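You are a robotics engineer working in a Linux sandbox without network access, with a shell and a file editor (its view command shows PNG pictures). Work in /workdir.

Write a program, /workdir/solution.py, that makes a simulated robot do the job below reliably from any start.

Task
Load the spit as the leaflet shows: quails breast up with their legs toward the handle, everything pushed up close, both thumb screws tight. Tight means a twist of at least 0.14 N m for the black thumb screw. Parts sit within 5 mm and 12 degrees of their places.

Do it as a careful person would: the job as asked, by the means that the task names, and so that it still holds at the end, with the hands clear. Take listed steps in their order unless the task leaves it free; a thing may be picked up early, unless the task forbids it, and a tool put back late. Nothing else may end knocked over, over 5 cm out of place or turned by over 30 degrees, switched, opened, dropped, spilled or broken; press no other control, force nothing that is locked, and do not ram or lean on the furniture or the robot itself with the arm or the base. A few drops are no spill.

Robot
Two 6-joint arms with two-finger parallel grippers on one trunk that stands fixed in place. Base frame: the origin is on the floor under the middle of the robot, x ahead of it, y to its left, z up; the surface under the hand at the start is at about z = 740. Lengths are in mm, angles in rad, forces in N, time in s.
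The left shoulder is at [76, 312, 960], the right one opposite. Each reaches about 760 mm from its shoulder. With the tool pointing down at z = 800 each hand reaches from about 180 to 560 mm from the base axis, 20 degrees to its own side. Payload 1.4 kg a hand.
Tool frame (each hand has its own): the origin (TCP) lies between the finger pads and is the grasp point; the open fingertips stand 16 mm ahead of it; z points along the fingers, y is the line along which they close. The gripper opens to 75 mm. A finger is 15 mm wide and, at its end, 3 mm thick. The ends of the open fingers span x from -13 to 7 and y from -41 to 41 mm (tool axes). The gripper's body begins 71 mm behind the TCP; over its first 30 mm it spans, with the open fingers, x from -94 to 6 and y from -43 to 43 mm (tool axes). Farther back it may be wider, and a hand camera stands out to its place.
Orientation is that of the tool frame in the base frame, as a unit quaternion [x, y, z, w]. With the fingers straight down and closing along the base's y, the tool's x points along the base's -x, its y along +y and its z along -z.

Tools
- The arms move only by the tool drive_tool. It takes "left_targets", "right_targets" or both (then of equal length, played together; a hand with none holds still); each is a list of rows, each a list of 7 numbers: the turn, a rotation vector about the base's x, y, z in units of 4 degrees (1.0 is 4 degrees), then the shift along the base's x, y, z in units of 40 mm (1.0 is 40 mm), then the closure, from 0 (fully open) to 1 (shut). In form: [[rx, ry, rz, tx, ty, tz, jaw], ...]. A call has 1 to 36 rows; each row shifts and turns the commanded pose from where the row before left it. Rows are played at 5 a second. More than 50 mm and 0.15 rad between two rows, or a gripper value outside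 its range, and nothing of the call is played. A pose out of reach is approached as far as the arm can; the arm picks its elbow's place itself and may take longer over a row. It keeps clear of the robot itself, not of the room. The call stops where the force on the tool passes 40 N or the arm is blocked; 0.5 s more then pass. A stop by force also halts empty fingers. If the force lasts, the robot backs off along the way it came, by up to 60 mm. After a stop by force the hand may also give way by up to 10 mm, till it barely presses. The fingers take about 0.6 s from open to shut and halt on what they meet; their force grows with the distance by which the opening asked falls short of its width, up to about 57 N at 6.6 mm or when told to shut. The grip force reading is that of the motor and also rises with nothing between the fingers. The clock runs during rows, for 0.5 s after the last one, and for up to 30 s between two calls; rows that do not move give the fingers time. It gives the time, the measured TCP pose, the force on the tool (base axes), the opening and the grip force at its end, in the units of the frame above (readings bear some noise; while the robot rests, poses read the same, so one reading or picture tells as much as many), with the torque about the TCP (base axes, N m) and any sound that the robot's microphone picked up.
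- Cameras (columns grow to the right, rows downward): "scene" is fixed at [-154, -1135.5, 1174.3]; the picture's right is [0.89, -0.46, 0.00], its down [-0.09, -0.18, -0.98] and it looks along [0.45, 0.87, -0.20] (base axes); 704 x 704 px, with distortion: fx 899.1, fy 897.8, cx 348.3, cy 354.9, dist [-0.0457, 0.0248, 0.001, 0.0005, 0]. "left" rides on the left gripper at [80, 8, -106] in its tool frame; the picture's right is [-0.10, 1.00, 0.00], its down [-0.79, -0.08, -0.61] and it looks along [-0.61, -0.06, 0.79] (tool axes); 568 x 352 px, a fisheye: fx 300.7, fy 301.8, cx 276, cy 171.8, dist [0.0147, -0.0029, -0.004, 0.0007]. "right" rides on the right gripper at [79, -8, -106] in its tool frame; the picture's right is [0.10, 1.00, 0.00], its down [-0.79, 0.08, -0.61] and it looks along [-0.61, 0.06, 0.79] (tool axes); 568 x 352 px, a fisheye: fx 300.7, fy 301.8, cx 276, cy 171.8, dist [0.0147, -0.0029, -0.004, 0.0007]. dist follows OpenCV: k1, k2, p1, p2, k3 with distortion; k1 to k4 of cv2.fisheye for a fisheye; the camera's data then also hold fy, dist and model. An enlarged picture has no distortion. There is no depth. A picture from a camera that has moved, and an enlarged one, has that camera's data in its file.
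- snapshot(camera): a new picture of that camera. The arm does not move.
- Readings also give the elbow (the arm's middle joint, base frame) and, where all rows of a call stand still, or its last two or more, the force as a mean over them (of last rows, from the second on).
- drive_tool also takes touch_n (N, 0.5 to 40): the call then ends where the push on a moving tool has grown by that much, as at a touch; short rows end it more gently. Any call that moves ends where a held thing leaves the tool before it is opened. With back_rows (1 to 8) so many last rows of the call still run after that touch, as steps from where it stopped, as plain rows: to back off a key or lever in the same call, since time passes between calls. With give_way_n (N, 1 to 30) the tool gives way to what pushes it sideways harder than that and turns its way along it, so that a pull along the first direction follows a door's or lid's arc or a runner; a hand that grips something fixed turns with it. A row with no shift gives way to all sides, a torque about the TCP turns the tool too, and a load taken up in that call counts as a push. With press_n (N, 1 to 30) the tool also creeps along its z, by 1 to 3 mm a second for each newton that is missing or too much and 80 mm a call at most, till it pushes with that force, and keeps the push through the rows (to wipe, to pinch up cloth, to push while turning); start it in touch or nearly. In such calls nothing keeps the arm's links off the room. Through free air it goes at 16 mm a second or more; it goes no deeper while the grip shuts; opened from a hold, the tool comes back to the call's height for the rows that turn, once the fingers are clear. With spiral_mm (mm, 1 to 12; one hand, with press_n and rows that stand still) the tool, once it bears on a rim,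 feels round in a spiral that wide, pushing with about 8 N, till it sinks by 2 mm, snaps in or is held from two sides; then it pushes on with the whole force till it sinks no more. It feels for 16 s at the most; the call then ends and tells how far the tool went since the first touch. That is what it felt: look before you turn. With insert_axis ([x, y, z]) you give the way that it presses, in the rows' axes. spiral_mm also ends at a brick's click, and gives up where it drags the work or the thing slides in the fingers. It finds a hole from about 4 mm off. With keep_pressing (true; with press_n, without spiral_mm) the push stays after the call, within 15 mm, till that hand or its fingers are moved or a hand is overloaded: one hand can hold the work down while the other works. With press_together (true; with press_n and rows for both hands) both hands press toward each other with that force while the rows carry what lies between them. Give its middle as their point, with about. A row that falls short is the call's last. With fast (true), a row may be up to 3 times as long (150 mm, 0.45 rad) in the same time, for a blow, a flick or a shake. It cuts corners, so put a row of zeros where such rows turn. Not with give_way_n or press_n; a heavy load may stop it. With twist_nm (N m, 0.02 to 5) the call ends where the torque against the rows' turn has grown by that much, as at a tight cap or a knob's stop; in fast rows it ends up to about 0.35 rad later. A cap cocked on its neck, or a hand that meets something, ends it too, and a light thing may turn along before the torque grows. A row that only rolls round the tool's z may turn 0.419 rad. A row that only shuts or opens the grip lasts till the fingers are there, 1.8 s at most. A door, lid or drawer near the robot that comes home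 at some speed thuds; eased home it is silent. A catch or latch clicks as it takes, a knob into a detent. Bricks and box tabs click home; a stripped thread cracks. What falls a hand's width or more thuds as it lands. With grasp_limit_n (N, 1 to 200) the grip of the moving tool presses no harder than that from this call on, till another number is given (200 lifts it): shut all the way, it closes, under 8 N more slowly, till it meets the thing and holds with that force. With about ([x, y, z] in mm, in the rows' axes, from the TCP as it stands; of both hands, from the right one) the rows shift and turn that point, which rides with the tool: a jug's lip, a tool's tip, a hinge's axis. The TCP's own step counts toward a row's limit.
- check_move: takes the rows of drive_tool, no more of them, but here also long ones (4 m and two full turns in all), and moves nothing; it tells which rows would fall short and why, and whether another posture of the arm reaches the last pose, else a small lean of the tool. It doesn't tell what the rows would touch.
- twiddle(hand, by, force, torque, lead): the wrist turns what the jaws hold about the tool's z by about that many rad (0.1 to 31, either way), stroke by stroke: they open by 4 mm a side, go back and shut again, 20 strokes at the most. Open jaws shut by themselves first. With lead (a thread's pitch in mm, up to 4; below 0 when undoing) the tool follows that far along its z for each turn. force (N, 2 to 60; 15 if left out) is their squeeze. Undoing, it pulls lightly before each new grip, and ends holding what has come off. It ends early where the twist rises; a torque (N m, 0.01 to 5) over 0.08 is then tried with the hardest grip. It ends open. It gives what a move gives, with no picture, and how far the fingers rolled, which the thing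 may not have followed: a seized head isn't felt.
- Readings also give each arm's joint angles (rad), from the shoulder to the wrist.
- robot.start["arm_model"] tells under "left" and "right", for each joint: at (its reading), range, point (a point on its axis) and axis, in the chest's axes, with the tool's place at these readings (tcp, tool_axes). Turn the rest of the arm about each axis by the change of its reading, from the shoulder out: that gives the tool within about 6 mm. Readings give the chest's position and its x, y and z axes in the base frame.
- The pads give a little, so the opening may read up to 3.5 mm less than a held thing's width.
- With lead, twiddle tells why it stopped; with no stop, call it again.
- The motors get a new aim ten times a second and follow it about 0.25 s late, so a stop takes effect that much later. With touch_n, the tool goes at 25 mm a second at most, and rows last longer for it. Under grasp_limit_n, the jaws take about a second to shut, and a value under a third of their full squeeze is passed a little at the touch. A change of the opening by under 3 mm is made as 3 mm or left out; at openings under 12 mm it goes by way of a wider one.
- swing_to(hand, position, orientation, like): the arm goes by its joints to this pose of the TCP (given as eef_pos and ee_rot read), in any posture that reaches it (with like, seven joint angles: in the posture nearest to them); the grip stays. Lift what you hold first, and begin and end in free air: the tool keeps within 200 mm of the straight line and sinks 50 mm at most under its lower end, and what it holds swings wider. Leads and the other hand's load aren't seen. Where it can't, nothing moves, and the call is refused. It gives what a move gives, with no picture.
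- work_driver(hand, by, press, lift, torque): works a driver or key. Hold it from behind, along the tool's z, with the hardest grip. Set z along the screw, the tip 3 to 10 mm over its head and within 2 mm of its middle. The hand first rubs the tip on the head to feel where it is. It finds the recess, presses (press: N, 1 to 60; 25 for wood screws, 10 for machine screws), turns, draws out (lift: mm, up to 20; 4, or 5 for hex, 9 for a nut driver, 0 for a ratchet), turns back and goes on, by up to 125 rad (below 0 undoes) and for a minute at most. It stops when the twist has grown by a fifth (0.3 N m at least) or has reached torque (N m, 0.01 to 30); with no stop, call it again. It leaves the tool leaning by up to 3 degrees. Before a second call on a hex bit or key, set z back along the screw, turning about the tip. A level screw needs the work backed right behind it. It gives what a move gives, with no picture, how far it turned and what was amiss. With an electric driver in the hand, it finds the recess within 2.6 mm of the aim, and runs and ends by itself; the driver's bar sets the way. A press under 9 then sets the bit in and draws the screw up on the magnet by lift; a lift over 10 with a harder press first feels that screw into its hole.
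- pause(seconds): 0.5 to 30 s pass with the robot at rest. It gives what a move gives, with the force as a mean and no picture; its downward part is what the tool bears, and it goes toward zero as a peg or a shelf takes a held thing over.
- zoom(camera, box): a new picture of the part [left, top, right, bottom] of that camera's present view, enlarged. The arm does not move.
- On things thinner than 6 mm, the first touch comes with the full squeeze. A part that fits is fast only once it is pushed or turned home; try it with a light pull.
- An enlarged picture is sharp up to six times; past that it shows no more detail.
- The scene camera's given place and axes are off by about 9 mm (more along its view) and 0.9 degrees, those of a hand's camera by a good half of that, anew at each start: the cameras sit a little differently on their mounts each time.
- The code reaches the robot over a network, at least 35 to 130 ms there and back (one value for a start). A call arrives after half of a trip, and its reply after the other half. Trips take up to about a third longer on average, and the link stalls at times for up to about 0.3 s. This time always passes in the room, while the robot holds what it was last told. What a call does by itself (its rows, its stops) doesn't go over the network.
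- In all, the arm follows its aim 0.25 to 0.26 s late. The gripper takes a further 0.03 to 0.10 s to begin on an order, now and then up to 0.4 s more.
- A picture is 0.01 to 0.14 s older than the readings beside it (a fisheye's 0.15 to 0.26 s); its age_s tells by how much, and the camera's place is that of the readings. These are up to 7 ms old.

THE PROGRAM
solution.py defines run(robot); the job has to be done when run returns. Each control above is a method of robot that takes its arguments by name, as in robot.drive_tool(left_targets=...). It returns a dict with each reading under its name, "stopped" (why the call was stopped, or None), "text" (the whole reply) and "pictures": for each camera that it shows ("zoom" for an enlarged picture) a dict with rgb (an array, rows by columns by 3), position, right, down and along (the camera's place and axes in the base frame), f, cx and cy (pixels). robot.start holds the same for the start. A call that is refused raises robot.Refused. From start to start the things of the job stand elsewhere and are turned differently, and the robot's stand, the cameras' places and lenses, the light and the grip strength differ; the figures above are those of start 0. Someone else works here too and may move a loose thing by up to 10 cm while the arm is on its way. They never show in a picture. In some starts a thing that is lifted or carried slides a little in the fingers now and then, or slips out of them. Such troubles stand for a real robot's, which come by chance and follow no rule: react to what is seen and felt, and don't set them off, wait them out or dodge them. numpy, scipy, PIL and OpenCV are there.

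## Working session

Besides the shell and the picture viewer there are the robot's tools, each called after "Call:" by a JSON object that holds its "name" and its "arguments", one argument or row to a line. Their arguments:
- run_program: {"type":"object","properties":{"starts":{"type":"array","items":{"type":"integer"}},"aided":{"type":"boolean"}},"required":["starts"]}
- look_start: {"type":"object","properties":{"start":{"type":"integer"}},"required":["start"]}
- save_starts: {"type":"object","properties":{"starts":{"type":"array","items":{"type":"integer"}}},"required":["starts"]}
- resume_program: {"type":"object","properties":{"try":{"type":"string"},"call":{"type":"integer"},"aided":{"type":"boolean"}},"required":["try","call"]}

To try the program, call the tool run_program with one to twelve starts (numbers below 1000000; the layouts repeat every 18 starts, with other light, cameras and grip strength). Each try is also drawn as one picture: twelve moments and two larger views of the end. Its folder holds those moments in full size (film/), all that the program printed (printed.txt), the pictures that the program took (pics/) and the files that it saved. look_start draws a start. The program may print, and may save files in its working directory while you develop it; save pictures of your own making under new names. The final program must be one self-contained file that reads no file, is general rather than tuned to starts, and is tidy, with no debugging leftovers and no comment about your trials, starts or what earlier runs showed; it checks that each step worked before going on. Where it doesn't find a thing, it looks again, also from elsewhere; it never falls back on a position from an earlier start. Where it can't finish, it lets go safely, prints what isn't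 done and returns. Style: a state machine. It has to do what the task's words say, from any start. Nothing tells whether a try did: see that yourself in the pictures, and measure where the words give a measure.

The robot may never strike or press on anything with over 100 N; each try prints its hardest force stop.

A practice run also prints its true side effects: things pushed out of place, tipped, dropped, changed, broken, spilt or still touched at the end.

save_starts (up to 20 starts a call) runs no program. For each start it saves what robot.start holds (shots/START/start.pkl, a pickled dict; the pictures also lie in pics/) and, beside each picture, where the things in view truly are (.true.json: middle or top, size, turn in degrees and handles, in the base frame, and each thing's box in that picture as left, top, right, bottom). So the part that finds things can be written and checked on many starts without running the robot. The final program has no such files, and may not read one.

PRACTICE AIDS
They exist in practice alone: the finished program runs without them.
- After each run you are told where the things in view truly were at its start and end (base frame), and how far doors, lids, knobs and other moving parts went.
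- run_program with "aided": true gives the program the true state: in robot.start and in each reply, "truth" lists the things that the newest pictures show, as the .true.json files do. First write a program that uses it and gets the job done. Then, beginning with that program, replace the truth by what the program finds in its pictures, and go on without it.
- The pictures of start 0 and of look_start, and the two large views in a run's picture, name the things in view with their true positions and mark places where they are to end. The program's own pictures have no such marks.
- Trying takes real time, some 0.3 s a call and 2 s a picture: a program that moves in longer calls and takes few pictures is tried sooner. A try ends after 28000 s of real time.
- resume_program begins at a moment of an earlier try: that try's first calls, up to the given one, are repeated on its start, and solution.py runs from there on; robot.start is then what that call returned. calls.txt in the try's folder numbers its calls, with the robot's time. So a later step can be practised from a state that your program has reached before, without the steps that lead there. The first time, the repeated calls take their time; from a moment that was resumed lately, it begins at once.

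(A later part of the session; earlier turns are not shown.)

```bash
cd /workdir && cat src/k_rod.py src/l_screws.py
```

```text
# ---------------------------------------------------------------------------
# Working along the rod (s: mm from the collar)
# ---------------------------------------------------------------------------
Step = collections.namedtuple("Step", "name seat flip entry")
Step.__doc__ = """entry: how far before its seat a part meets the tines or the quail before it."""
LEAFLET_STEPS = [Step("bearing", 12, UNTURNED, 0), Step("end fork", 35, UNTURNED, 0), Step("quail", 93, UNTURNED, 35),
                 Step("double fork", 147, UNTURNED, 20), Step("quail", 201, UNTURNED, 35),
                 Step("double fork", 255, UNTURNED, 20), Step("quail", 309, UNTURNED, 35),
                 Step("end fork", 367, HALF_TURN, 20), Step("handle", 428, UNTURNED, 0)]
QUAIL_REAR_WALLS, QUAIL_SAG, TIPPED = 29.0, 1.5, 0.2


class Loader(Finder):
    """Threading parts onto the rod and pushing them home."""

    def __init__(self, robot):
        super().__init__(robot)
        self.loaded = []

    @property
    def along(self):
        return self.rod.T[:3, 0]

    def slot(self, s, aside=0.0, height=0.0):
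        return self.rod.T @ pose(None, (s, aside, height))

    def on_rod(self, T):
        return inverse(self.rod.T) @ T

    def station(self, T):
        return self.on_rod(T)[0, 3]

    def roll(self, T):
        return np.arcsin(self.on_rod(T)[2, 1])

    def across_sight(self, eye):
        return unit(np.cross(eye - self.rod.place, self.along))

    def rod_error(self, view, s, covers):
        """How far across the line of sight a view shows the rod from its known place."""
        stations = np.arange(max(s - 130, 2), min(s + 130, self.length - POINT_LENGTH), 1.5)
        across, shifts = self.across_sight(view.eye), np.arange(-22, 23) * 0.25
        eye, scores, lines = apply(inverse(self.rod.T), view.eye), -0.004 * shifts ** 2, 0
        for corner in square(0, 4, 4):
            points = apply(self.rod.T, stations[:, None] * EX + corner)
            keep = view.shows(view.project(points), 4) & ((eye * corner).max() > 20)
            for thing in covers:
                keep[keep] = ~thing.hides(points[keep], view.eye, 1.5)
            if keep.sum() >= 7:
                pixels = view.project(points[keep, None] + shifts[:, None] * across)
                normals = unit(view.project(points[keep] + self.along) - view.project(points[keep]))[:, ::-1] * [1, -1]
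                slopes = sample(view.slopes(max(0.9, 0.3 * view.scale(points[keep].mean(0)))), pixels)
                strength = norm(np.einsum("nskc,nk->nsc", slopes.reshape(*pixels.shape, 3), normals))
                crest = strength / np.maximum(cv2.dilate(strength, np.ones((1, 7), np.uint8)), 1e-6)
                scores += (crest ** 2 * strength ** 2 / (strength ** 2 + FAINT_EDGE ** 2)).mean(0)
                lines += 1
        return across * shifts[scores.argmax()] * (lines > 1 and scores.max() > 0.45 * lines)

    def sight(self, arm, threaded):
        """Measures where the held part is against the rod, and takes the difference into the grasp."""
        view = self.check_hold(arm, may_pivot=not threaded)
        T = arm.held_pose
        T = shifted(T, -self.rod_error(view, self.station(T), self.loaded + [Thing("", arm.held.shape, T)]))
        if threaded:
            inward = np.cross(self.along, self.across_sight(view.eye))
            T = shifted(T, inward * (-0.8 * QUAIL_SAG - self.on_rod(T)[2, 3]) / inward[2])
        arm.grasp = inverse(T) @ arm.tool

    def anchor(self, arm):
        """Takes into the grasp that the rod runs through the middle of the held part."""
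        T = arm.held_pose
        arm.grasp = inverse(pose(T[:3, :3], self.slot(self.station(T))[:3, 3])) @ arm.tool

    def stops(self, step):
        """Where a part waits before the point, and where it is safely on the rod."""
        lead = -apply(step.flip, kind_of(step.name).shape.corners)[:, 0].min()
        return self.length + lead + 22, max(self.length - 32, step.seat)

    def can_pass(self, arm, tool, width, name, margin=0.09):
        """Whether a hand at work on the rod reaches a pose, can draw back from it, and clears what lies on the table."""
        ignored = [thing for thing in self.world.things if thing.low[2] > TABLE + 40 or thing is arm.held or
                   (name == "handle" and thing.name in PARTS)]
        return all(arm.reach(backed(tool, back), margin) is not None for back in (0, 25)) and \
            self.world.gap(hand_at(tool, width + 8), ignored, 5.0) > 2.5

    def rod_mounts(self, step):
        kind, mounts = kind_of(step.name), []
        waiting, safe = self.stops(step)
        for arm, option in itertools.product(self.arms, kind.mounts):
            if all(self.can_pass(arm, self.slot(s) @ option.T, option.width, step.name, 0.1)
                   for s in np.linspace(waiting, safe - 8, 4)):
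                flips = [step.flip @ alike for alike in kind.alike]
                mounts += [Mount(arm, option._replace(T=inverse(flip) @ option.T), flip) for flip in flips]
        return mounts

    def thread(self, arm, step, flip):
        """Brings the held part over the rod's point."""
        waiting, safe = self.stops(step)
        mouth = self.length + kind_of(step.name).half
        self.go(arm, self.slot(waiting) @ flip @ arm.grasp)
        for lift, roll in ((0, 0), (2.5, 0.1), (-2.5, -0.1)):
            arm.glide(self.slot(mouth + 9) @ flip @ arm.grasp)
            self.sight(arm, False)
            start = self.slot(mouth + 5, 0, lift) @ pose(turn(roll * EX)) @ flip @ arm.grasp
            arm.glide(start, 5)
            arm.settle(start, 1.3, 4, [self.along])
            if arm.slide(start, -self.along, 28, 4, 10) > 24:
                arm.slide(self.slot(mouth - 23) @ flip @ arm.grasp, -self.along, mouth - 23 - safe, 6, 25)
                if self.station(arm.held_pose) < safe + 15:
                    return
        if step.name == "handle":  # Its outside does not tell how its square socket lies: the other way, then.
            arm.grasp = pose(turn(np.pi / 4 * EX)) @ arm.grasp
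        raise Trouble("the %s does not go onto the rod" % step.name)

    def farthest(self, arm, option, width, name, s, goal):
        """How far toward the goal an arm can take a grip, given in the rod's frame."""
        while s > goal and self.can_pass(arm, self.slot(max(s - 4, goal)) @ option, width, name):
            s -= 4
        return max(s, goal)

    def best_reach(self, thing, options, s, goal):
        """The arm and the grip that get a part farthest toward the goal, and how far that is."""
        skip, ranked = [self.rod, thing] + self.loaded, []
        for arm, option in itertools.product(self.arms, options):
            cost = grip_cost(self.world, arm, self.slot(s), option, skip)
            if np.isfinite(cost):
                end = self.farthest(arm, option.T, option.width, thing.name, s, goal)
                if self.world.gap(hand_at(self.slot(end) @ option.T, option.width + 8), skip, 3.0) > 2:
                    ranked.append((cost + 0.04 * (end - goal) + (end > goal), len(ranked), arm, option, end))
        if not ranked or min(ranked)[4] > max(s - 8, goal):
            raise Trouble("no hand reaches the %s on the rod" % thing.name)
        return min(ranked)[2:]

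    def regrip(self, thing, step, flip):
        """Takes hold of a part that is on the rod; returns the arm."""
        seen, s, soft = thing.T, self.station(thing.T), step.name == "quail"
        arm, option, _ = self.best_reach(thing, kind_of(step.name).mounts, s, min(s, step.seat - 6))
        option = option._replace(T=inverse(flip) @ option.T, spare=18 if soft or s > step.seat + 22 else 9)
        thing.put(self.slot(s, *self.on_rod(seen)[1:3, 3] * soft) @ flip)
        self.take(arm, thing, option, look=False)
        if soft:
            arm.grasp = inverse(seen) @ arm.tool
            self.sight(arm, True)
        else:
            arm.grasp = option.T
        return arm

    def upright(self, arm, flip):
        """The held part's turn in the rod's frame, set straight; a quail that has tipped keeps its roll."""
        roll = self.roll(arm.held_pose)
        return pose(turn(roll * EX)) if arm.held.name == "quail" and abs(roll) > TIPPED else flip

    def carry(self, arm, step, flip):
        """Takes the held part along the rod; tells whether this hand can go on to its seat."""
        soft, s = step.name == "quail", self.station(arm.held_pose)
        if not soft:
            self.anchor(arm)
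        elif abs(self.roll(arm.held_pose)) > TIPPED:
            return False
        end = self.farthest(arm, flip @ arm.grasp, arm.width, step.name, s, step.seat - 6)
        stop = max(end, step.seat + (step.entry + 8 if step.entry else -6 if step.name == "handle" else 16))
        if s > stop + 3:
            arm.slide(self.slot(s, 0, -QUAIL_SAG * soft) @ flip @ arm.grasp, -self.along, s - stop, 6, free=s - step.seat)
        return end <= step.seat + (-2 if soft else 6) and self.station(arm.held_pose) < stop + 10

    def tines_aside(self, distance):
        """How far to the side the last part loaded points, at a distance behind its middle."""
        T = self.on_rod(self.loaded[-1].T)
        return T[1, 3] * (self.loaded[-1].name == "quail") + distance * T[1, 0] / T[0, 0]

    def spike(self, arm, step):
        """Pushes the held quail onto the tines before it and up to its seat, feeling to both sides if need be."""
        first, aside = step.seat + step.entry + 6, 0.0
        if self.station(arm.held_pose) > first - 16:
            for offset in (0, 2.2, -2.2, 4.4, -4.4, 1.1, -1.1, 6.6, -6.6):
                aim = self.slot(first, self.tines_aside(44) + offset, -QUAIL_SAG)
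                arm.glide(aim @ arm.grasp, 6)
                if offset in (0, 4.4, 1.1):
                    self.sight(arm, True)
                arm.settle(aim @ arm.grasp, 0.9, 4, [self.along, EZ])
                if arm.slide(aim @ arm.grasp, -self.along, 22, 3, 11) > 18:
                    aside = 0.5 * offset
                    break
            else:
                raise Trouble("the tines do not go into the quail")
        arm.grasp = pose(None, aside * EY) @ arm.grasp
        s = self.station(arm.held_pose)
        arm.slide(self.slot(s, 0, -QUAIL_SAG) @ arm.grasp, -self.along, s - step.seat + 8, 4, 12)

    def stab(self, arm, step, flip):
        """Pushes the held fork's tines into the quail before it, as far as the finger between them allows."""
        first = step.seat + step.entry + 6
        for offset in (0, 2, -2, 4, -4, 1, -1):
            pointing = pose(turn(-np.clip((self.tines_aside(QUAIL_REAR_WALLS) + offset) / 42, -0.12, 0.12) * EZ - 0.015 * EY))
            self.anchor(arm)
            arm.glide(self.slot(first) @ pointing @ flip @ arm.grasp, 6)
            self.anchor(arm)
            start = self.slot(first) @ pointing @ flip @ arm.grasp
            arm.settle(start, 0.9, 4, self.rod.T[:3, :3].T)
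            self.anchor(arm)
            start = self.slot(first) @ pointing @ flip @ arm.grasp
            if arm.slide(start, -self.along, first - step.seat - 7, 3, 10) > first - step.seat - 12:
                return
        raise Trouble("the tines do not go into the quail")

    def leave_on_rod(self, arm, flip, seated):
        """Lets go of a part on the rod. A quail tips unless it is first set down on the rod's middle."""
        soft = arm.held.name == "quail"
        if soft:
            arm.glide(shifted(arm.tool, -2.5 * EZ), 3, load=np.r_[np.zeros(5), -1.0])
            if not seated:
                self.sight(arm, True)
            s, _, height = self.on_rod(arm.held_pose)[:3, 3]
            goal = self.slot(s, -0.8 * arm.tool[:3, 2] @ self.rod.T[:3, 1], height) @ self.upright(arm, flip) @ arm.grasp
            if norm(difference(goal, arm.tool)[3:]) > 3:
                arm.glide(goal, 4)
            arm.settle(goal, 1.2, 3, [self.along])
        self.let_go(arm, 22 if soft else 6 if seated else 10)

    def push_home(self, thing, step, flip, force):
        """Pushes a part along the rod with the tips of the shut fingers until it stops."""
        for _ in range(3):
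            s = self.station(thing.T) + 8
            arm, option, end = self.best_reach(thing, fingertips(step.name), s, step.seat - 9)
            start = self.slot(s) @ option.T
            self.use(arm, 0)
            self.go(arm, backed(start, 25))
            arm.glide(start, 8)
            arm.settle(start, 1.5, 3, [self.along])
            got = arm.slide(start, -self.along, s - end, force, 12, free=s - step.seat - 3)
            thing.put(self.slot(s - got) @ flip)
            arm.withdraw(7 * self.along - 4 * arm.tool[:3, 2])
            arm.withdraw(-25 * arm.tool[:3, 2])
            if got < s - end - 3 or end < step.seat - 4:
                return

    def measure_on_rod(self, things, reach=8):
        """Looks at neighbouring parts on the rod; the last of them may be reach mm from where it is thought to be."""
        ends = [self.station(things[0].T) - kind_of(things[0].name).half,
                self.station(things[-1].T) + kind_of(things[-1].name).half]
        middle, size = self.slot(np.mean(ends))[:3, 3], ends[1] - ends[0] + 60 + 2 * reach
        covers = list(dict.fromkeys(self.loaded + things))
        views = self.close_views(middle, size, 2, covers + [self.rod], wishes=[unit(self.rod.T[:3, 1] - 1.1 * EZ), -EZ])
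        for view in views:
            view.T = shifted(view.T, -self.rod_error(view, np.mean(ends), covers))
        for thing in things[::-1]:
            soft, seen = thing.name == "quail", self.on_rod(thing.T)
            flip = max((a @ b for a in (UNTURNED, HALF_TURN) for b in QUARTER_ROLLS), key=lambda T: np.trace(T.T @ seen))
            guesses = [self.slot(seen[0, 3], -15 * roll * soft, -QUAIL_SAG * soft) @ pose(turn(yaw * EZ) @ turn(roll * EX)) @ flip
                       for yaw in (0, -0.08, 0.08) for roll in ((0, -0.4, 0.4) if soft else (0,))]
            self.world.screen(views, thing.place, view_size(thing) / 2, [thing] + [self.rod] * soft)
            T, found = locate(thing.name, guesses, grid([reach, 4 * soft, 0], 1.0) @ self.rod.T[:3, :3].T, views,
                              (0.1, 0.02, 0.07, 4, 3 if soft else 0.5, 1 if soft else 0.5))
            if found < 0.75 * kind_of(thing.name).sure:
                raise Missing("the %s is not seen on the rod" % thing.name)
            thing.put(T)

    def sits_level(self, thing):
        T = self.on_rod(thing.T)
        return thing.name != "quail" or (abs(self.roll(thing.T)) < TIPPED and abs(T[1, 3]) < 3.8 and abs(T[1, 0]) < 0.14)


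# ---------------------------------------------------------------------------
# The thumb screws
# ---------------------------------------------------------------------------
LEAD_IN, THREAD_TRAVEL, PITCH = 3.5, 4.7, 0.8
AZIMUTHS = np.arange(-16, 16) * np.pi / 16


class Screwer(Loader):
    """Standing the thumb screws in the end forks' bosses and turning them tight."""

    def screw_mounts(self, world, fork):
        kind, mounts = kind_of("screw"), []
        for arm, option in itertools.product(self.arms, kind.mounts):
            if self.best_azimuth(world, arm, fork, option)[0] < 4:
                mounts += [Mount(arm, option._replace(T=inverse(flip) @ option.T), flip) for flip in kind.alike]
        return mounts

    def best_azimuth(self, world, arm, fork, option):
        """The cost of standing a screw in the fork's boss from the best side, and that side."""
        knob, skip = apply(fork.T, (0, 0, BOSS_TOP + SCREW_REACH)), (fork, arm.held)
        low, high = ([grip_cost(world, arm, standing(knob + lift * EZ, azimuth), option, skip) for azimuth in AZIMUTHS]
                     for lift in (-LEAD_IN, 16))
        costs = np.maximum(low, np.maximum(np.roll(high, 2), np.roll(high, -2)))
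        return costs.min(), AZIMUTHS[costs.argmin()]

    def find_boss(self, fork, views, held, spread):
        """Measures an end fork from views taken by the hand that holds a screw."""
        for view, screw in zip(self.world.screen(views, fork.place, 40, [fork, held[0]]), held[1]):
            view.screens.append(screw)
        T, found = locate(fork.name, [fork.T], grid([4, 2, 2], 1.0) @ fork.T[:3, :3].T, views, spread)
        if found < 0.3:
            raise Trouble("the end fork's boss is not seen")
        return T

    def insert(self, arm, fork, flip):
        """Stands the held screw in the fork's boss."""
        cost, azimuth = self.best_azimuth(self.world, arm, fork, Grip(flip @ arm.grasp, arm.width, 0))
        if not np.isfinite(cost):
            raise Trouble("the screw is not held well for the boss")
        top = apply(fork.T, BOSS_TOP * EZ)

        def over(height, swing=0.0):
            return standing(top + (SCREW_REACH + height) * EZ, azimuth + swing) @ flip @ arm.grasp

        def look():
            views.append(arm.zoom(top, 80))
            screws.append(Thing("", SCREW, arm.held_pose))

        views, screws = [], []
        for swing in (0.4, -0.4, 0.0):
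            self.go(arm, over(16, swing))
            look()
        T = self.find_boss(fork, views, (arm.held, screws), (0.05, 0.01, 0.05, 3, 2, 2))
        top = apply(T, BOSS_TOP * EZ)
        outward = np.array([np.cos(azimuth), np.sin(azimuth), 0])
        for offset in (0, 1.2, -1.2, 2.4, -2.4, 0.6, -0.6, 1.8, -1.8, 3.4, -3.4):
            arm.glide(over(4), 5)
            self.check_hold(arm)
            look()
            seen = apply(self.find_boss(fork, views[-1:], (arm.held, screws[-1:]), (0.02, 0.01, 0.02, 2, 1, 2)), BOSS_TOP * EZ)
            top = seen + outward * (outward @ (top - seen))
            start = shifted(over(2), offset * outward)
            arm.settle(start, 0.6, 6, [EZ])
            if arm.slide(start, -EZ, 4.5 + LEAD_IN, 1.5, 3) > 2 + 0.6 * LEAD_IN:
                return
        raise Trouble("the screw does not go into the boss")

    def measure_screw(self, screw, fork):
        """Looks at a screw in its boss and returns how deep its tip is in."""
        views = self.views_of(screw, 3)
        T, found = locate("screw", [screw.T], grid([5, 5, 6], 1.0), views, (0.01, 0.1, 0.1, 3, 3, 3))
        if found < kind_of("screw").sure:
            raise Missing("the screw does not stand in its boss")
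        screw.put(T)
        self.world.screen(views, fork.place, 40, [fork])
        T, found = locate(fork.name, [fork.T], grid([4, 2, 2], 1.0) @ fork.T[:3, :3].T, views, (0.08, 0.02, 0.05, 3, 2, 2))
        if found > 0.3:
            fork.put(T)
        return BOSS_TOP - apply(inverse(fork.T) @ screw.T, SCREW_REACH * EX)[2]

    def best_swing(self, screw, fork):
        """The arm, the grip and the azimuths of the longest clear stroke round the knob."""
        strokes = []
        for arm, tilt in itertools.product(self.arms, (0.15, 0.3, 0.5, 0.7, 0.9, 1.1)):
            option, run = knob_grip(tilt)._replace(spare=12), []
            for azimuth in np.r_[AZIMUTHS[::-1], AZIMUTHS[::-1] - 2 * np.pi]:
                T = standing(screw.place - 2 * EZ, azimuth)
                run = run + [azimuth] if grip_cost(self.world, arm, T, option, (screw, fork)) < 3 else []
                strokes.append((min(len(run), 15) - 4 * tilt, len(strokes), arm, option, run[-15:]))
        _, _, arm, option, run = max(strokes)
        if len(run) < 4:
            raise Trouble("no hand can turn the screw")
        return arm, option, run[0], run[-1]

    def tighten(self, screw, fork, strokes=60):
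        """Turns a screw stroke by stroke, until it twice holds against the twist."""
        arm, option, first, last = self.best_swing(screw, fork)
        knob, held_up = screw.place.copy(), 0

        def arc(start, end, step):
            return [arm.reach(standing(knob, start + (end - start) * share) @ option.T, 0.0)
                    for share in eased(abs(end - start) / step)]

        def azimuth():
            y = arm.tool[:3, 1]
            return first - (first + 1 - np.arctan2(-y[0], y[1])) % (2 * np.pi) + 1

        self.use(arm, option.width + option.spare)
        self.go(arm, backed(standing(knob, first) @ option.T, APPROACH))
        arm.glide(standing(knob, first) @ option.T, 8)
        for _ in range(strokes):
            arm.settle(standing(knob, first) @ option.T, 1.0, 3, [EZ])
            arm.set_fingers(0, grasp_limit_n=30)
            if abs(arm.width + 1 - option.width) > 3:
                raise Trouble("the fingers missed the screw's knob")
            arm.follow(arc(first, max(last, first - 0.8), 0.05) if held_up else arc(first, last, 0.1), twist_nm=0.25)
            turned_by = first - azimuth()
            held_up = (held_up + 1 if turned_by < 0.5 else 1) if arm.stopped else 0
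            knob[2] = max(knob[2] - PITCH * turned_by / (2 * np.pi), screw.place[2] - THREAD_TRAVEL)
            arm.set_fingers(option.width + option.spare)
            if not arm.in_step:
                arm.regain_aim()
            if held_up == 2:
                break
            arm.follow(arc(azimuth(), first, 0.125))
        screw.put(pose(screw.T[:3, :3], knob))
        arm.withdraw(-35 * arm.tool[:3, 2])
        return held_up == 2
```

```bash
cd /workdir && cat src/m_job.py exp_common.py exp9.py
```

```text
# ---------------------------------------------------------------------------
# The job as a state machine: each state is a method that returns the next state
# ---------------------------------------------------------------------------
class Job(Screwer):
    def __init__(self, robot):
        super().__init__(robot)
        self.views = self.part = self.arm = self.flip = None
        self.robot, self.screws, self.counts = robot, [], collections.Counter()

    @property
    def step(self):
        return LEAFLET_STEPS[len(self.loaded)] if len(self.loaded) < len(LEAFLET_STEPS) else None

    @property
    def fork(self):
        """The end fork that gets the next screw."""
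        return [thing for thing in self.loaded if thing.name == "end fork"][len(self.screws)]

    def loose(self, *names):
        return [thing for thing in self.world.named(*names) if thing not in self.loaded + self.screws]

    def finished_world(self):
        world = copy.copy(self.world)
        world.things = world.things + [Thing(step.name, kind_of(step.name).shape, self.slot(step.seat) @ step.flip)
                                       for step in LEAFLET_STEPS[len(self.loaded):]]
        return world

    def mounts_for(self, name):
        """The grips for the next part of a kind."""
        if name == "screw":
            world = self.finished_world()
            forks = [thing for thing in world.named("end fork") if thing.low[2] > TABLE + 40]
            return self.screw_mounts(world, max(forks, key=lambda fork: fork.place[1] * (-1 if self.screws else 1)))
        return self.rod_mounts(next(step for step in LEAFLET_STEPS[len(self.loaded):] if step.name == name))

    def ways_to_move(self, thing):
        """Grips for carrying a part or, where these are poor, a way to drag it out from under the rod."""
        takes = sorted(itertools.islice(ways_to_take(self.world, self.arms, thing), 24), key=lambda take: take.cost)[:8]
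        if thing.name == "quail" or (takes and takes[0].cost < 3.2):
            return takes, None
        outward = -self.rod.T[:3, 1]
        drags = itertools.islice(ways_to_drag(self.world, self.arms, thing, outward), 20)
        return takes, min((drag for drag in drags if not takes or drag.shift @ outward > 30),
                          key=lambda drag: drag.cost, default=None)

    def transfer(self, thing, mounts):
        """Lays a part where, and how, it can be taken for the spit, or at least drags it nearer."""
        takes, drag = self.ways_to_move(thing)
        if drag:
            self.drag(drag.arm, thing, drag.tool, drag.shift)
        elif takes:
            take, T = plan_transfer(self.world, self.finished_world(), takes, thing, mounts)
            self.lift(take.arm, thing, take.grip)
            self.put_down(take.arm, T)
        else:
            raise Trouble("no hand gets at the %s" % thing.name)

    def gets_shut_in(self, thing):
        """Whether the loaded spit would put a part out of reach."""
        if thing.name == "bearing" or thing.gap(Thing("", ROD, shifted(self.rod.T, -60 * EZ)), 110.0) >= 110:
            return False
        later = self.finished_world()
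        return best_mount(later, thing, thing.T, self.mounts_for(thing.name))[0] > 3 and \
            not any(take.cost < 2.7 for take in itertools.islice(ways_to_take(later, self.arms, thing), 12))

    def on_spit(self, T):
        """Whether the part at work, at T, is on the rod or, for a screw, in its boss."""
        if self.part.name == "screw":
            return self.step is None and norm(apply(T, (SCREW_REACH - 4) * EX) - apply(self.fork.T, BOSS_TOP * EZ)) < 3.5
        s, *aside = self.on_rod(T)[:3, 3]
        return norm(aside) < 16 and s < self.length - 8

    def free_hands(self):
        """Leaves what a hand holds on the spit, or lays it on the table, and draws the hand back."""
        for arm in self.arms:
            if not arm.in_step:
                arm.regain_aim()
            if arm.held and self.on_spit(arm.held_pose):
                self.let_go(arm, 12)
            elif arm.held:
                s, *aside = self.on_rod(arm.held_pose)[:3, 3]
                arm.withdraw(max(self.length + 70 - s, 1) * self.along if norm(aside) < 16 else 12 * EZ)
                takes = [Take(0, arm, Grip(arm.grasp, arm.width, 0, 11))]
                self.put_down(arm, plan_transfer(self.world, self.world, takes, arm.held, self.mounts_for(arm.held.name))[1])
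            elif self.world.arm_gap(arm, arm.q) < 10:
                arm.set_fingers(min(max(arm.opening, arm.width + 10), FULL_OPENING))
                arm.withdraw(-APPROACH * arm.tool[:3, 2])

    def set_level(self, quail):
        """Sets a loaded quail back on the middle of the rod."""
        self.arm = self.regrip(quail, LEAFLET_STEPS[self.loaded.index(quail)], UNTURNED)
        self.leave_on_rod(self.arm, UNTURNED, False)

    def count(self, what, limit):
        """Counts how often something is tried at the present step."""
        key = what, len(self.loaded), len(self.screws)
        self.counts[key] += 1
        if self.counts[key] > limit:
            raise Stuck("too many tries to " + what)
        return self.counts[key]

    def enter(self, state):
        """Runs one state and returns the next."""
        try:
            try:
                return getattr(self, state)()
            except (Trouble, self.robot.Refused) as trouble:
                print("Trouble in state %s: %s" % (state, trouble))
                if isinstance(trouble, Dropped):
                    self.upset.add(self.part.name)
                self.count("recover", 8)
                return "recover"
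        except Stuck as reason:
            print("Giving up:", reason)
            return "give_up"

    # -- states
    def survey(self):
        self.views = self.look_round()
        return "find_parts"

    def find_parts(self):
        self.take_stock(self.chart_table(self.views), trusting=True)
        self.views = None
        self.level()
        self.measure_rod()
        return "search" if self.lacking() else "clear"

    def search(self):
        self.look_again()
        if self.lacking():
            raise Missing("not found: " + ", ".join(self.lacking()))
        return "clear"

    def clear(self):
        """Moves a part that the loaded spit would put out of reach, the nearest first."""
        for thing in sorted(self.loose(*PARTS), key=lambda thing: thing.place[0]) if self.step else ():
            if self.counts[thing] < 5 and self.gets_shut_in(thing) and any(self.ways_to_move(thing)):
                self.part = thing
                self.counts[thing] += 1
                self.observe(thing)
                self.transfer(thing, self.mounts_for(thing.name))
                return "clear"
        return "fetch"

    def fetch(self):
        """Takes the next part with a grip that will do for the spit."""
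        if len(self.screws) == 2:
            return "finish"
        name = self.step.name if self.step else "screw"
        mounts = self.mounts_for(name)
        if not mounts:
            raise Trouble("no hand can bring the %s to the spit" % name)
        self.part = part = min(self.loose(name), key=lambda thing: min(best_mount(self.world, thing, thing.T, mounts)[0], 5))
        for patience in (3.5, 4.5, np.inf, np.inf):
            self.observe(part)
            cost, mount = best_mount(self.world, part, part.T, mounts)
            if cost < patience:
                self.arm, self.flip = mount.arm, mount.flip
                self.lift(self.arm, part, mount.grip)
                self.check_hold(self.arm)
                return "mount" if self.step else "set_screw"
            self.transfer(part, mounts)
        raise Trouble("the %s does not come to lie within reach" % name)

    def mount(self):
        self.thread(self.arm, self.step, self.flip)
        return "advance"

    def advance(self):
        """Takes the held part as far along the rod as this hand can."""
        step, arm = self.step, self.arm
        arrives = self.carry(arm, step, self.flip)
        if arrives and step.name == "quail":
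            self.spike(arm, step)
        elif arrives and step.entry:
            self.stab(arm, step, self.flip)
        self.leave_on_rod(arm, self.flip, arrives)
        if step.name in ("quail", "handle"):
            return "inspect"
        return "change_hands" if step.entry and not arrives else "push"

    def change_hands(self):
        self.count("take the part along the rod", 7)
        self.arm = self.regrip(self.part, self.step, self.flip)
        return "advance"

    def push(self):
        self.push_home(self.part, self.step, self.flip, min(5 * self.count("push the part home", 6), 25))
        return "inspect"

    def inspect(self):
        """Looks where the part sits on the rod and decides what it still needs."""
        step, part = self.step, self.part
        before = self.loaded[-1:] if self.station(part.T) < step.seat + 50 else []
        self.measure_on_rod(before + [part])
        short = self.station(part.T) - step.seat
        if before:
            short -= self.station(before[0].T) - LEAFLET_STEPS[len(self.loaded) - 1].seat
        if before and not self.sits_level(before[0]):
            self.count("level the quail", 4)
            self.set_level(before[0])
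            return "inspect"
        if short < 1.7 + 0.6 * self.count("seat the part", 12) and self.sits_level(part):
            self.loaded.append(part)
            return "clear" if self.step else "review"
        return "change_hands" if step.name == "quail" or (step.entry and short > 12) else "push"

    def review(self):
        """Before the screws lock the forks: do all the quails still sit level?"""
        for quail in self.loaded[6:1:-2]:
            self.measure_on_rod([quail], 4)
            while not self.sits_level(quail):
                self.count("level the quail", 6)
                self.set_level(quail)
                self.measure_on_rod([quail], 4)
        return "fetch"

    def set_screw(self):
        self.insert(self.arm, self.fork, self.flip)
        self.let_go(self.arm, 14)
        return "turn_screw"

    def turn_screw(self):
        self.measure_screw(self.part, self.fork)
        if not self.tighten(self.part, self.fork):
            raise Trouble("the screw does not get tight")
        if self.measure_screw(self.part, self.fork) < LEAD_IN + THREAD_TRAVEL - 1.5:
            raise Trouble("the screw is not all the way in")
        self.screws.append(self.part)
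        return "fetch"

    def recover(self):
        """After a trouble: frees the hands and finds out what has become of the part at work."""
        if self.rod is None or self.views:
            return "survey"
        self.free_hands()
        part = self.part
        if part not in self.loose(*PARTS):
            return "search" if self.lacking() else "review" if part in self.loaded[8:] else "clear"
        try:
            if not self.on_spit(part.T):
                if part.low[2] > TABLE + 15:
                    part.put(settled(part.name, part.T))
                self.observe(part, 3)
                return "clear"
            if self.step:
                self.measure_on_rod([part], 30)
                return "inspect"
            self.measure_screw(part, self.fork)
            return "turn_screw"
        except Missing:
            self.world.things.remove(part)
            self.look_near(part.place)
            return "search" if self.lacking() else "clear"

    def give_up(self):
        for attempt in (self.free_hands, self.lower_and_open, self.finish):
            with contextlib.suppress(Trouble, self.robot.Refused):
                attempt()
        left = [step.name for step in LEAFLET_STEPS[len(self.loaded):]] + ["thumb screw"] * (2 - len(self.screws))
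        print("Not done:", ", ".join(left) or "drawing the hands back")

    def lower_and_open(self):
        for arm in self.arms:
            if arm.held:
                arm.slide(arm.tool, -EZ, arm.tool[2, 3] - TABLE, 2.0)
                self.let_go(arm, 12)

    def finish(self):
        for arm in self.arms:
            self.world.travel(arm, PARKED)


def run(robot):
    job, state = Job(robot), "survey"
    while state:
        state = job.enter(state)

import pickle,time,os,sys,glob,traceback
np.set_printoptions(precision=1,suppress=True,linewidth=220,formatter={'float_kind':lambda x:'%.1f'%x})
def flat(p,yaw): return pose(turn([0,0,yaw]),p)
def show(T): return '%s x%s z%s'%(T[:3,3],np.round(T[:3,0]*57.3,1),np.round(T[:3,2]*57.3,1))
def dif(A,B):
    d=difference(A,B); return 'r%s d%s'%(d[:3]*57.3,d[3:])
def overlay(v,items=()):
    im=v.rgb[...,::-1].copy()
    for shape,T in items:
        for a in edges_in_view(shape,T,v)[1]: cv2.circle(im,tuple(int(x) for x in a*8),8,(0,0,255),-1,cv2.LINE_AA,3)
    return im
def pic(name,v,items=()): cv2.imwrite(name+'.png',overlay(v,items))
def montage(ims,n=3,size=400,name='m.png'):
    m=[cv2.resize(cv2.imread(i) if isinstance(i,str) else i if isinstance(i,np.ndarray) else i.rgb[...,::-1],(size,size)) for i in ims]; m+=[m[0]*0]*(-len(m)%n)
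    cv2.imwrite(name,np.vstack([np.hstack(m[i:i+n]) for i in range(0,len(m),n)]))
SPENT=collections.defaultdict(lambda:np.zeros(3)); LOG=[]; ROBOT=[None]
def log(*a):
    r=ROBOT[0]
    with open('log.txt','a') as f: print('%4d'%(r.calls if r else 0),*a,file=f)
class Proxy:
    def __init__(s,r,calls=0): s.r=r; s.calls=calls; s.start=r.start; s.Refused=r.Refused; s.last=s.read=r.start; s.truth=r.start.get('truth',[]); ROBOT[0]=s
    def __getattr__(s,n):
        f=getattr(s.r,n)
        def g(**k):
            s.calls+=1; t0=time.time(); before=s.last.get('time',0); s.last=f(**k); SPENT[n]+=np.array([1,time.time()-t0,s.last.get('time',before)-before])
            if 'left_width' in s.last: s.read=s.last
            if s.last.get('truth'): s.truth=s.last['truth']
            odd={a:b for a,b in s.last.items() if (a=='stopped' and b) or 'reach' in a or 'sound' in a or 'hear' in a}
            if odd: log('!!',n,str(odd)[:250])
            return s.last
        return g
def save(path,obj):
    class P(pickle.Pickler):
        def persistent_id(s,o):
            if isinstance(o,Proxy): return 'robot'
            if isinstance(o,type) and globals().get(o.__name__) is o: return o.__name__
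            if isinstance(o,Shape):
                for k,v in globals().items():
                    if v is o: return k
    with open(path,'wb') as f: P(f,2).dump(obj)
def load_state(path,robot=None):
    class U(pickle.Unpickler):
        def persistent_load(s,p): return robot if p=='robot' else globals()[p]
    return U(open(path,'rb')).load()
def key_of(r): return '%.1f_%d'%(r['time'],round(sum(r['left_joint angles'])*1e3+sum(r['right_joint angles'])*1e3))
def checkpoint(robot,name,state):
    r=robot.last if 'left_joint angles' in robot.last else robot.pause(seconds=.5)
    save('/workdir/state/%s.pkl'%key_of(r),(robot.calls,state)); log('CHECK',name,'call',robot.calls,'t',r['time'])
def restore(robot):
    p=Proxy(robot)
    if robot.start['time']<1: return p,None
    path='/workdir/state/%s.pkl'%key_of(robot.start)
    if not os.path.exists(path):
        path=min(glob.glob('/workdir/state/*.pkl'),key=lambda f:abs(float(os.path.basename(f).split('_')[0])-robot.start['time'])+.1*abs(int(f[:-4].split('_')[1])-int(key_of(robot.start).split('_')[1]))); print('nearest',path,key_of(robot.start))
    p.calls,state=load_state(path,p); return p,state
TRUE_NAME={'bearing':'bearing','end fork':'end fork','double fork':'double','quail':'raw quail','handle':'handle','screw':'black'}
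EEF={0:(248.3,483.6),1:(290.1,418.7),2:(265.7,457.6),3:(290.6,410.6),4:(247.5,479.0),5:(289.2,425.9),6:(303.5,134.8),7:(273.7,456.1),8:(298.5,155.8),9:(308.0,303.0),10:(272.8,440.9),11:(282.5,424.5),12:(270.3,446.4),13:(259.7,461.7),14:(293.0,410.8),15:(295.4,159.8),16:(275.2,447.1),17:(279.7,427.4)}
def which_start(robot): return next((k for k,p in EEF.items() if norm(np.subtract(robot.start['left_eef_pos'][:2],p))<.3),-1)
def true_of(name,P):
    c=[t for t in ROBOT[0].truth if TRUE_NAME.get(name,name) in t['name']]
    return min(c,key=lambda t:norm(np.array(t['centre'])-P)) if c else None
def true_near(name,P):
    c=[t for t in ROBOT[0].truth if TRUE_NAME.get(name,name) in t['name']] if ROBOT[0] else []
    if not c: return ''
    t=min(c,key=lambda t:norm(np.array(t['centre'])-P)); return 'TRUE %s y%d t%d'%([int(x) for x in t['centre']],t['yaw'],t['tilt'])
def spy():
    G=globals()
    def wrap(owner,name,after):
        f=owner[name] if isinstance(owner,dict) else getattr(owner,name)
        def g(*a,**k):
            t0=time.time(); r=f(*a,**k); after(r,time.time()-t0,*a,**k); return r
        owner.__setitem__(name,g) if isinstance(owner,dict) else setattr(owner,name,g)
    def located(r,dt,name,guesses,shifts,views,spread):
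        T,f=r; who=sys._getframe(2).f_code.co_name
        if who not in('fit_at_spot','take_stock') or (len(guesses)<9 and f>.35 and len(views)<4): log(' ',who,name,'%.2f'%f,T[:3,3],'y%.1f'%np.degrees(np.arctan2(T[1,0],T[0,0])),dif(inverse(guesses[len(guesses)//2*(who=='fit_at_spot')])@T,np.eye(4)),true_near(name,T[:3,3]))
        if len(views)>3: return
        thin=[copy.copy(v) for v in views]
        for v in thin: v.rgb=None; v.blind=np.packbits(v.blind)
        if hasattr(views[0],'call') and (who!='fit_at_spot' or len(guesses)<9): save('f%04d_%s_%s.pkl'%(ROBOT[0].calls,who,name[:2]),dict(name=name,guesses=guesses,shifts=shifts.astype(np.float32),views=thin,spread=spread,T=T,f=f,truth=true_near(name,T[:3,3])))
        if who=='fit_at_spot' and (len(guesses)>9 or f<.4): return
        cv2.imwrite('f%04d_%s.jpg'%(ROBOT[0].calls,who),np.hstack([cv2.resize(overlay(v,[(kind_of(name).shape,T)]),(400,400)) for v in views[:3]]))
    wrap(G,'locate',located)
    wrap(Arm,'_view',lambda v,dt,*a:setattr(v,'call',ROBOT[0].calls))
    wrap(Arm,'slide',lambda r,dt,arm,start,d,dist,limit,*a,**k:log('  slide',arm.name,'%.1f/%.1f'%(r,dist),dif(arm.tool,shifted(start,r*d)),arm.width))
    wrap(Arm,'settle',lambda r,dt,arm,goal,tol=1,*a,**k:log('  settle miss %.1f'%r,dif(arm.tool,goal),sys._getframe(2).f_code.co_name) if r>1.5*tol else 0)
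    wrap(Loader,'rod_error',lambda r,dt,*a:log('  rod_error',r))
    wrap(Loader,'sight',lambda r,dt,j,arm,th:log('  sight',show(j.on_rod(arm.held_pose)),'roll %.0f'%(57.3*j.roll(arm.held_pose))))
    wrap(Loader,'best_reach',lambda r,dt,j,thing,o,s,goal:log('  best_reach',r[0].name,show(r[1].T),'from %.0f to %.0f goal %.0f'%(s,r[2],goal),'%.1fs'%dt))
    wrap(G,'plan_transfer',lambda r,dt,*a:log('  transfer',r[0].arm.name,'c%.1f'%r[0].cost,show(r[0].grip.T),'to',show(r[1]),'%.1fs'%dt))
    wrap(Hands,'take',lambda r,dt,j,arm,thing,o,**k:log('  took',arm.name,thing.name,arm.width,show(o.T)))
    wrap(G,'best_mount',lambda r,dt,*a:log('  best_mount %.1f'%r[0],a[1].name,a[1].place) if sys._getframe(2).f_code.co_name in('fetch','clear') else 0)
    wrap(Finder,'identify',lambda r,dt,j,spot,names,vs:log('  identify',len(vs),spot[:2],len(names),'%.2f %.2f'%r[:2],r[2].name,r[2].place) if r[0]>.4 or len(vs)==3 else 0)
    wrap(Finder,'measure_rod',lambda r,dt,j:log('  rod',show(j.rod.T),j.length))
    wrap(Loader,'measure_on_rod',lambda r,dt,j,ts,*a:[log('  on rod',t.name,show(j.on_rod(t.T)),'roll %.0f'%(57.3*j.roll(t.T)),true_near(t.name,t.place)) for t in ts])
    wrap(Screwer,'measure_screw',lambda r,dt,j,t,f:log('  sunk %.1f'%r,show(t.T),show(f.T),true_near('screw',t.place)))
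    wrap(Screwer,'best_swing',lambda r,dt,*a:log('  swing',r[0].name,show(r[1].T),r[2:],'%.1fs'%dt))
    wrap(Screwer,'best_azimuth',lambda r,dt,*a:log('  azimuth',r) if sys._getframe(2).f_code.co_name=='insert' else 0)
    wrap(Hands,'drag',lambda r,dt,j,arm,t,tool,sh:log('  dragged',t.name,arm.name,show(tool),sh,t.place))
    follow=Arm.follow
    def followed(arm,path,*a,**k):
        b=arm.tool; before=arm.motors; pred=arm.lag.copy(); follow(arm,path,*a,**k)
        with open('lag.txt','a') as f: print(ROBOT[0].calls,arm.side,int(k.get('load') is not None or bool(a) or bool(arm.stopped)),int(arm.held is not None),len(path),*('%.4f'%x for x in np.r_[before,arm.motors,arm.aim,arm.way,path[-1],arm.q,arm.strain]),sys._getframe(1).f_code.co_name,sys._getframe(2).f_code.co_name,file=f)
        if 'twist_nm' in k: log('  stroke',dif(arm.tool,b),arm.torque*100,arm.width,arm.stopped)
    Arm.follow=followed
    let_go=Hands.let_go
    def letting(j,arm,spare):
        t=arm.held; up=t.name=='quail' and j.rod and j.on_spit(arm.held_pose)
        log('  let_go',t.name,show(j.on_rod(arm.held_pose)))
        if up and ROBOT[0].truth: ROBOT[0].snapshot(camera=arm.name); log('    before',true_near(t.name,arm.held_pose[:3,3]),'rod',j.rod.place,j.slot(j.station(arm.held_pose))[:3,3])
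        let_go(j,arm,spare)
        if up and ROBOT[0].truth: ROBOT[0].snapshot(camera=arm.name); log('    after',true_near(t.name,t.place))
    Hands.let_go=letting
    trouble=Trouble.__init__
    def troubled(e,*a):
        trouble(e,*a); log('TROUBLE',type(e).__name__,*a,[f.name for f in traceback.extract_stack()[-9:-1] if f.name not in('g','enter','run')])
    Trouble.__init__=troubled
View.__setstate__=lambda s,d:s.__dict__.update({k:v for k,v in d.items() if k not in('_slopes','maps')})

STOP_AT=None; MAX_TROUBLES=4; SHORT=[[272.8, 440.9, 1009.6],[247.5, 479.0, 1010.8],[265.7, 457.6, 1010.6]]; LIMIT=6300
def shorten():
    global LEAFLET_STEPS
    log('SHORT'); del LEAFLET_STEPS[2:7]
    LEAFLET_STEPS[2]=LEAFLET_STEPS[2]._replace(entry=0)
    def push(self):
        if len(self.loaded)==2: return 'inspect'
        self.push_home(self.part,self.step,self.flip,min(5*self.count("push the part home",6),25)); return 'inspect'
    def inspect(self,old=Job.inspect):
        if len(self.loaded)<2: return old(self)
        self.measure_on_rod(self.loaded[2:]+[self.part]); self.loaded.append(self.part); return 'fetch'
    Job.push,Job.inspect=push,inspect
def run(robot):
    spy(); robot,saved=restore(robot)
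    job,state=saved or (Job(robot),'survey')
    if not saved: job.short=any(norm(np.subtract(robot.start['left_eef_pos'],p))<.3 for p in SHORT)
    if job.short: shorten()
    troubles=0; T0=time.time()
    try:
      while state and state!=STOP_AT:
        t0=time.time(); log('STATE',state,job.step.name if job.step else 'screw')
        state=job.enter(state); troubles+=state=='recover'
        if state not in('find_parts','finish',None): checkpoint(robot,'%s (%.0fs)'%(state,time.time()-t0),(job,state))
        if troubles>MAX_TROUBLES or time.time()-T0>LIMIT: print('cut off'); break
    except Exception: print(traceback.format_exc()[-500:]); log(traceback.format_exc())
    finally: log('SPENT %.0f'%(time.time()-T0),time.process_time(),dict(SPENT)); print('loaded',len(job.loaded),'screws',len(job.screws))
```

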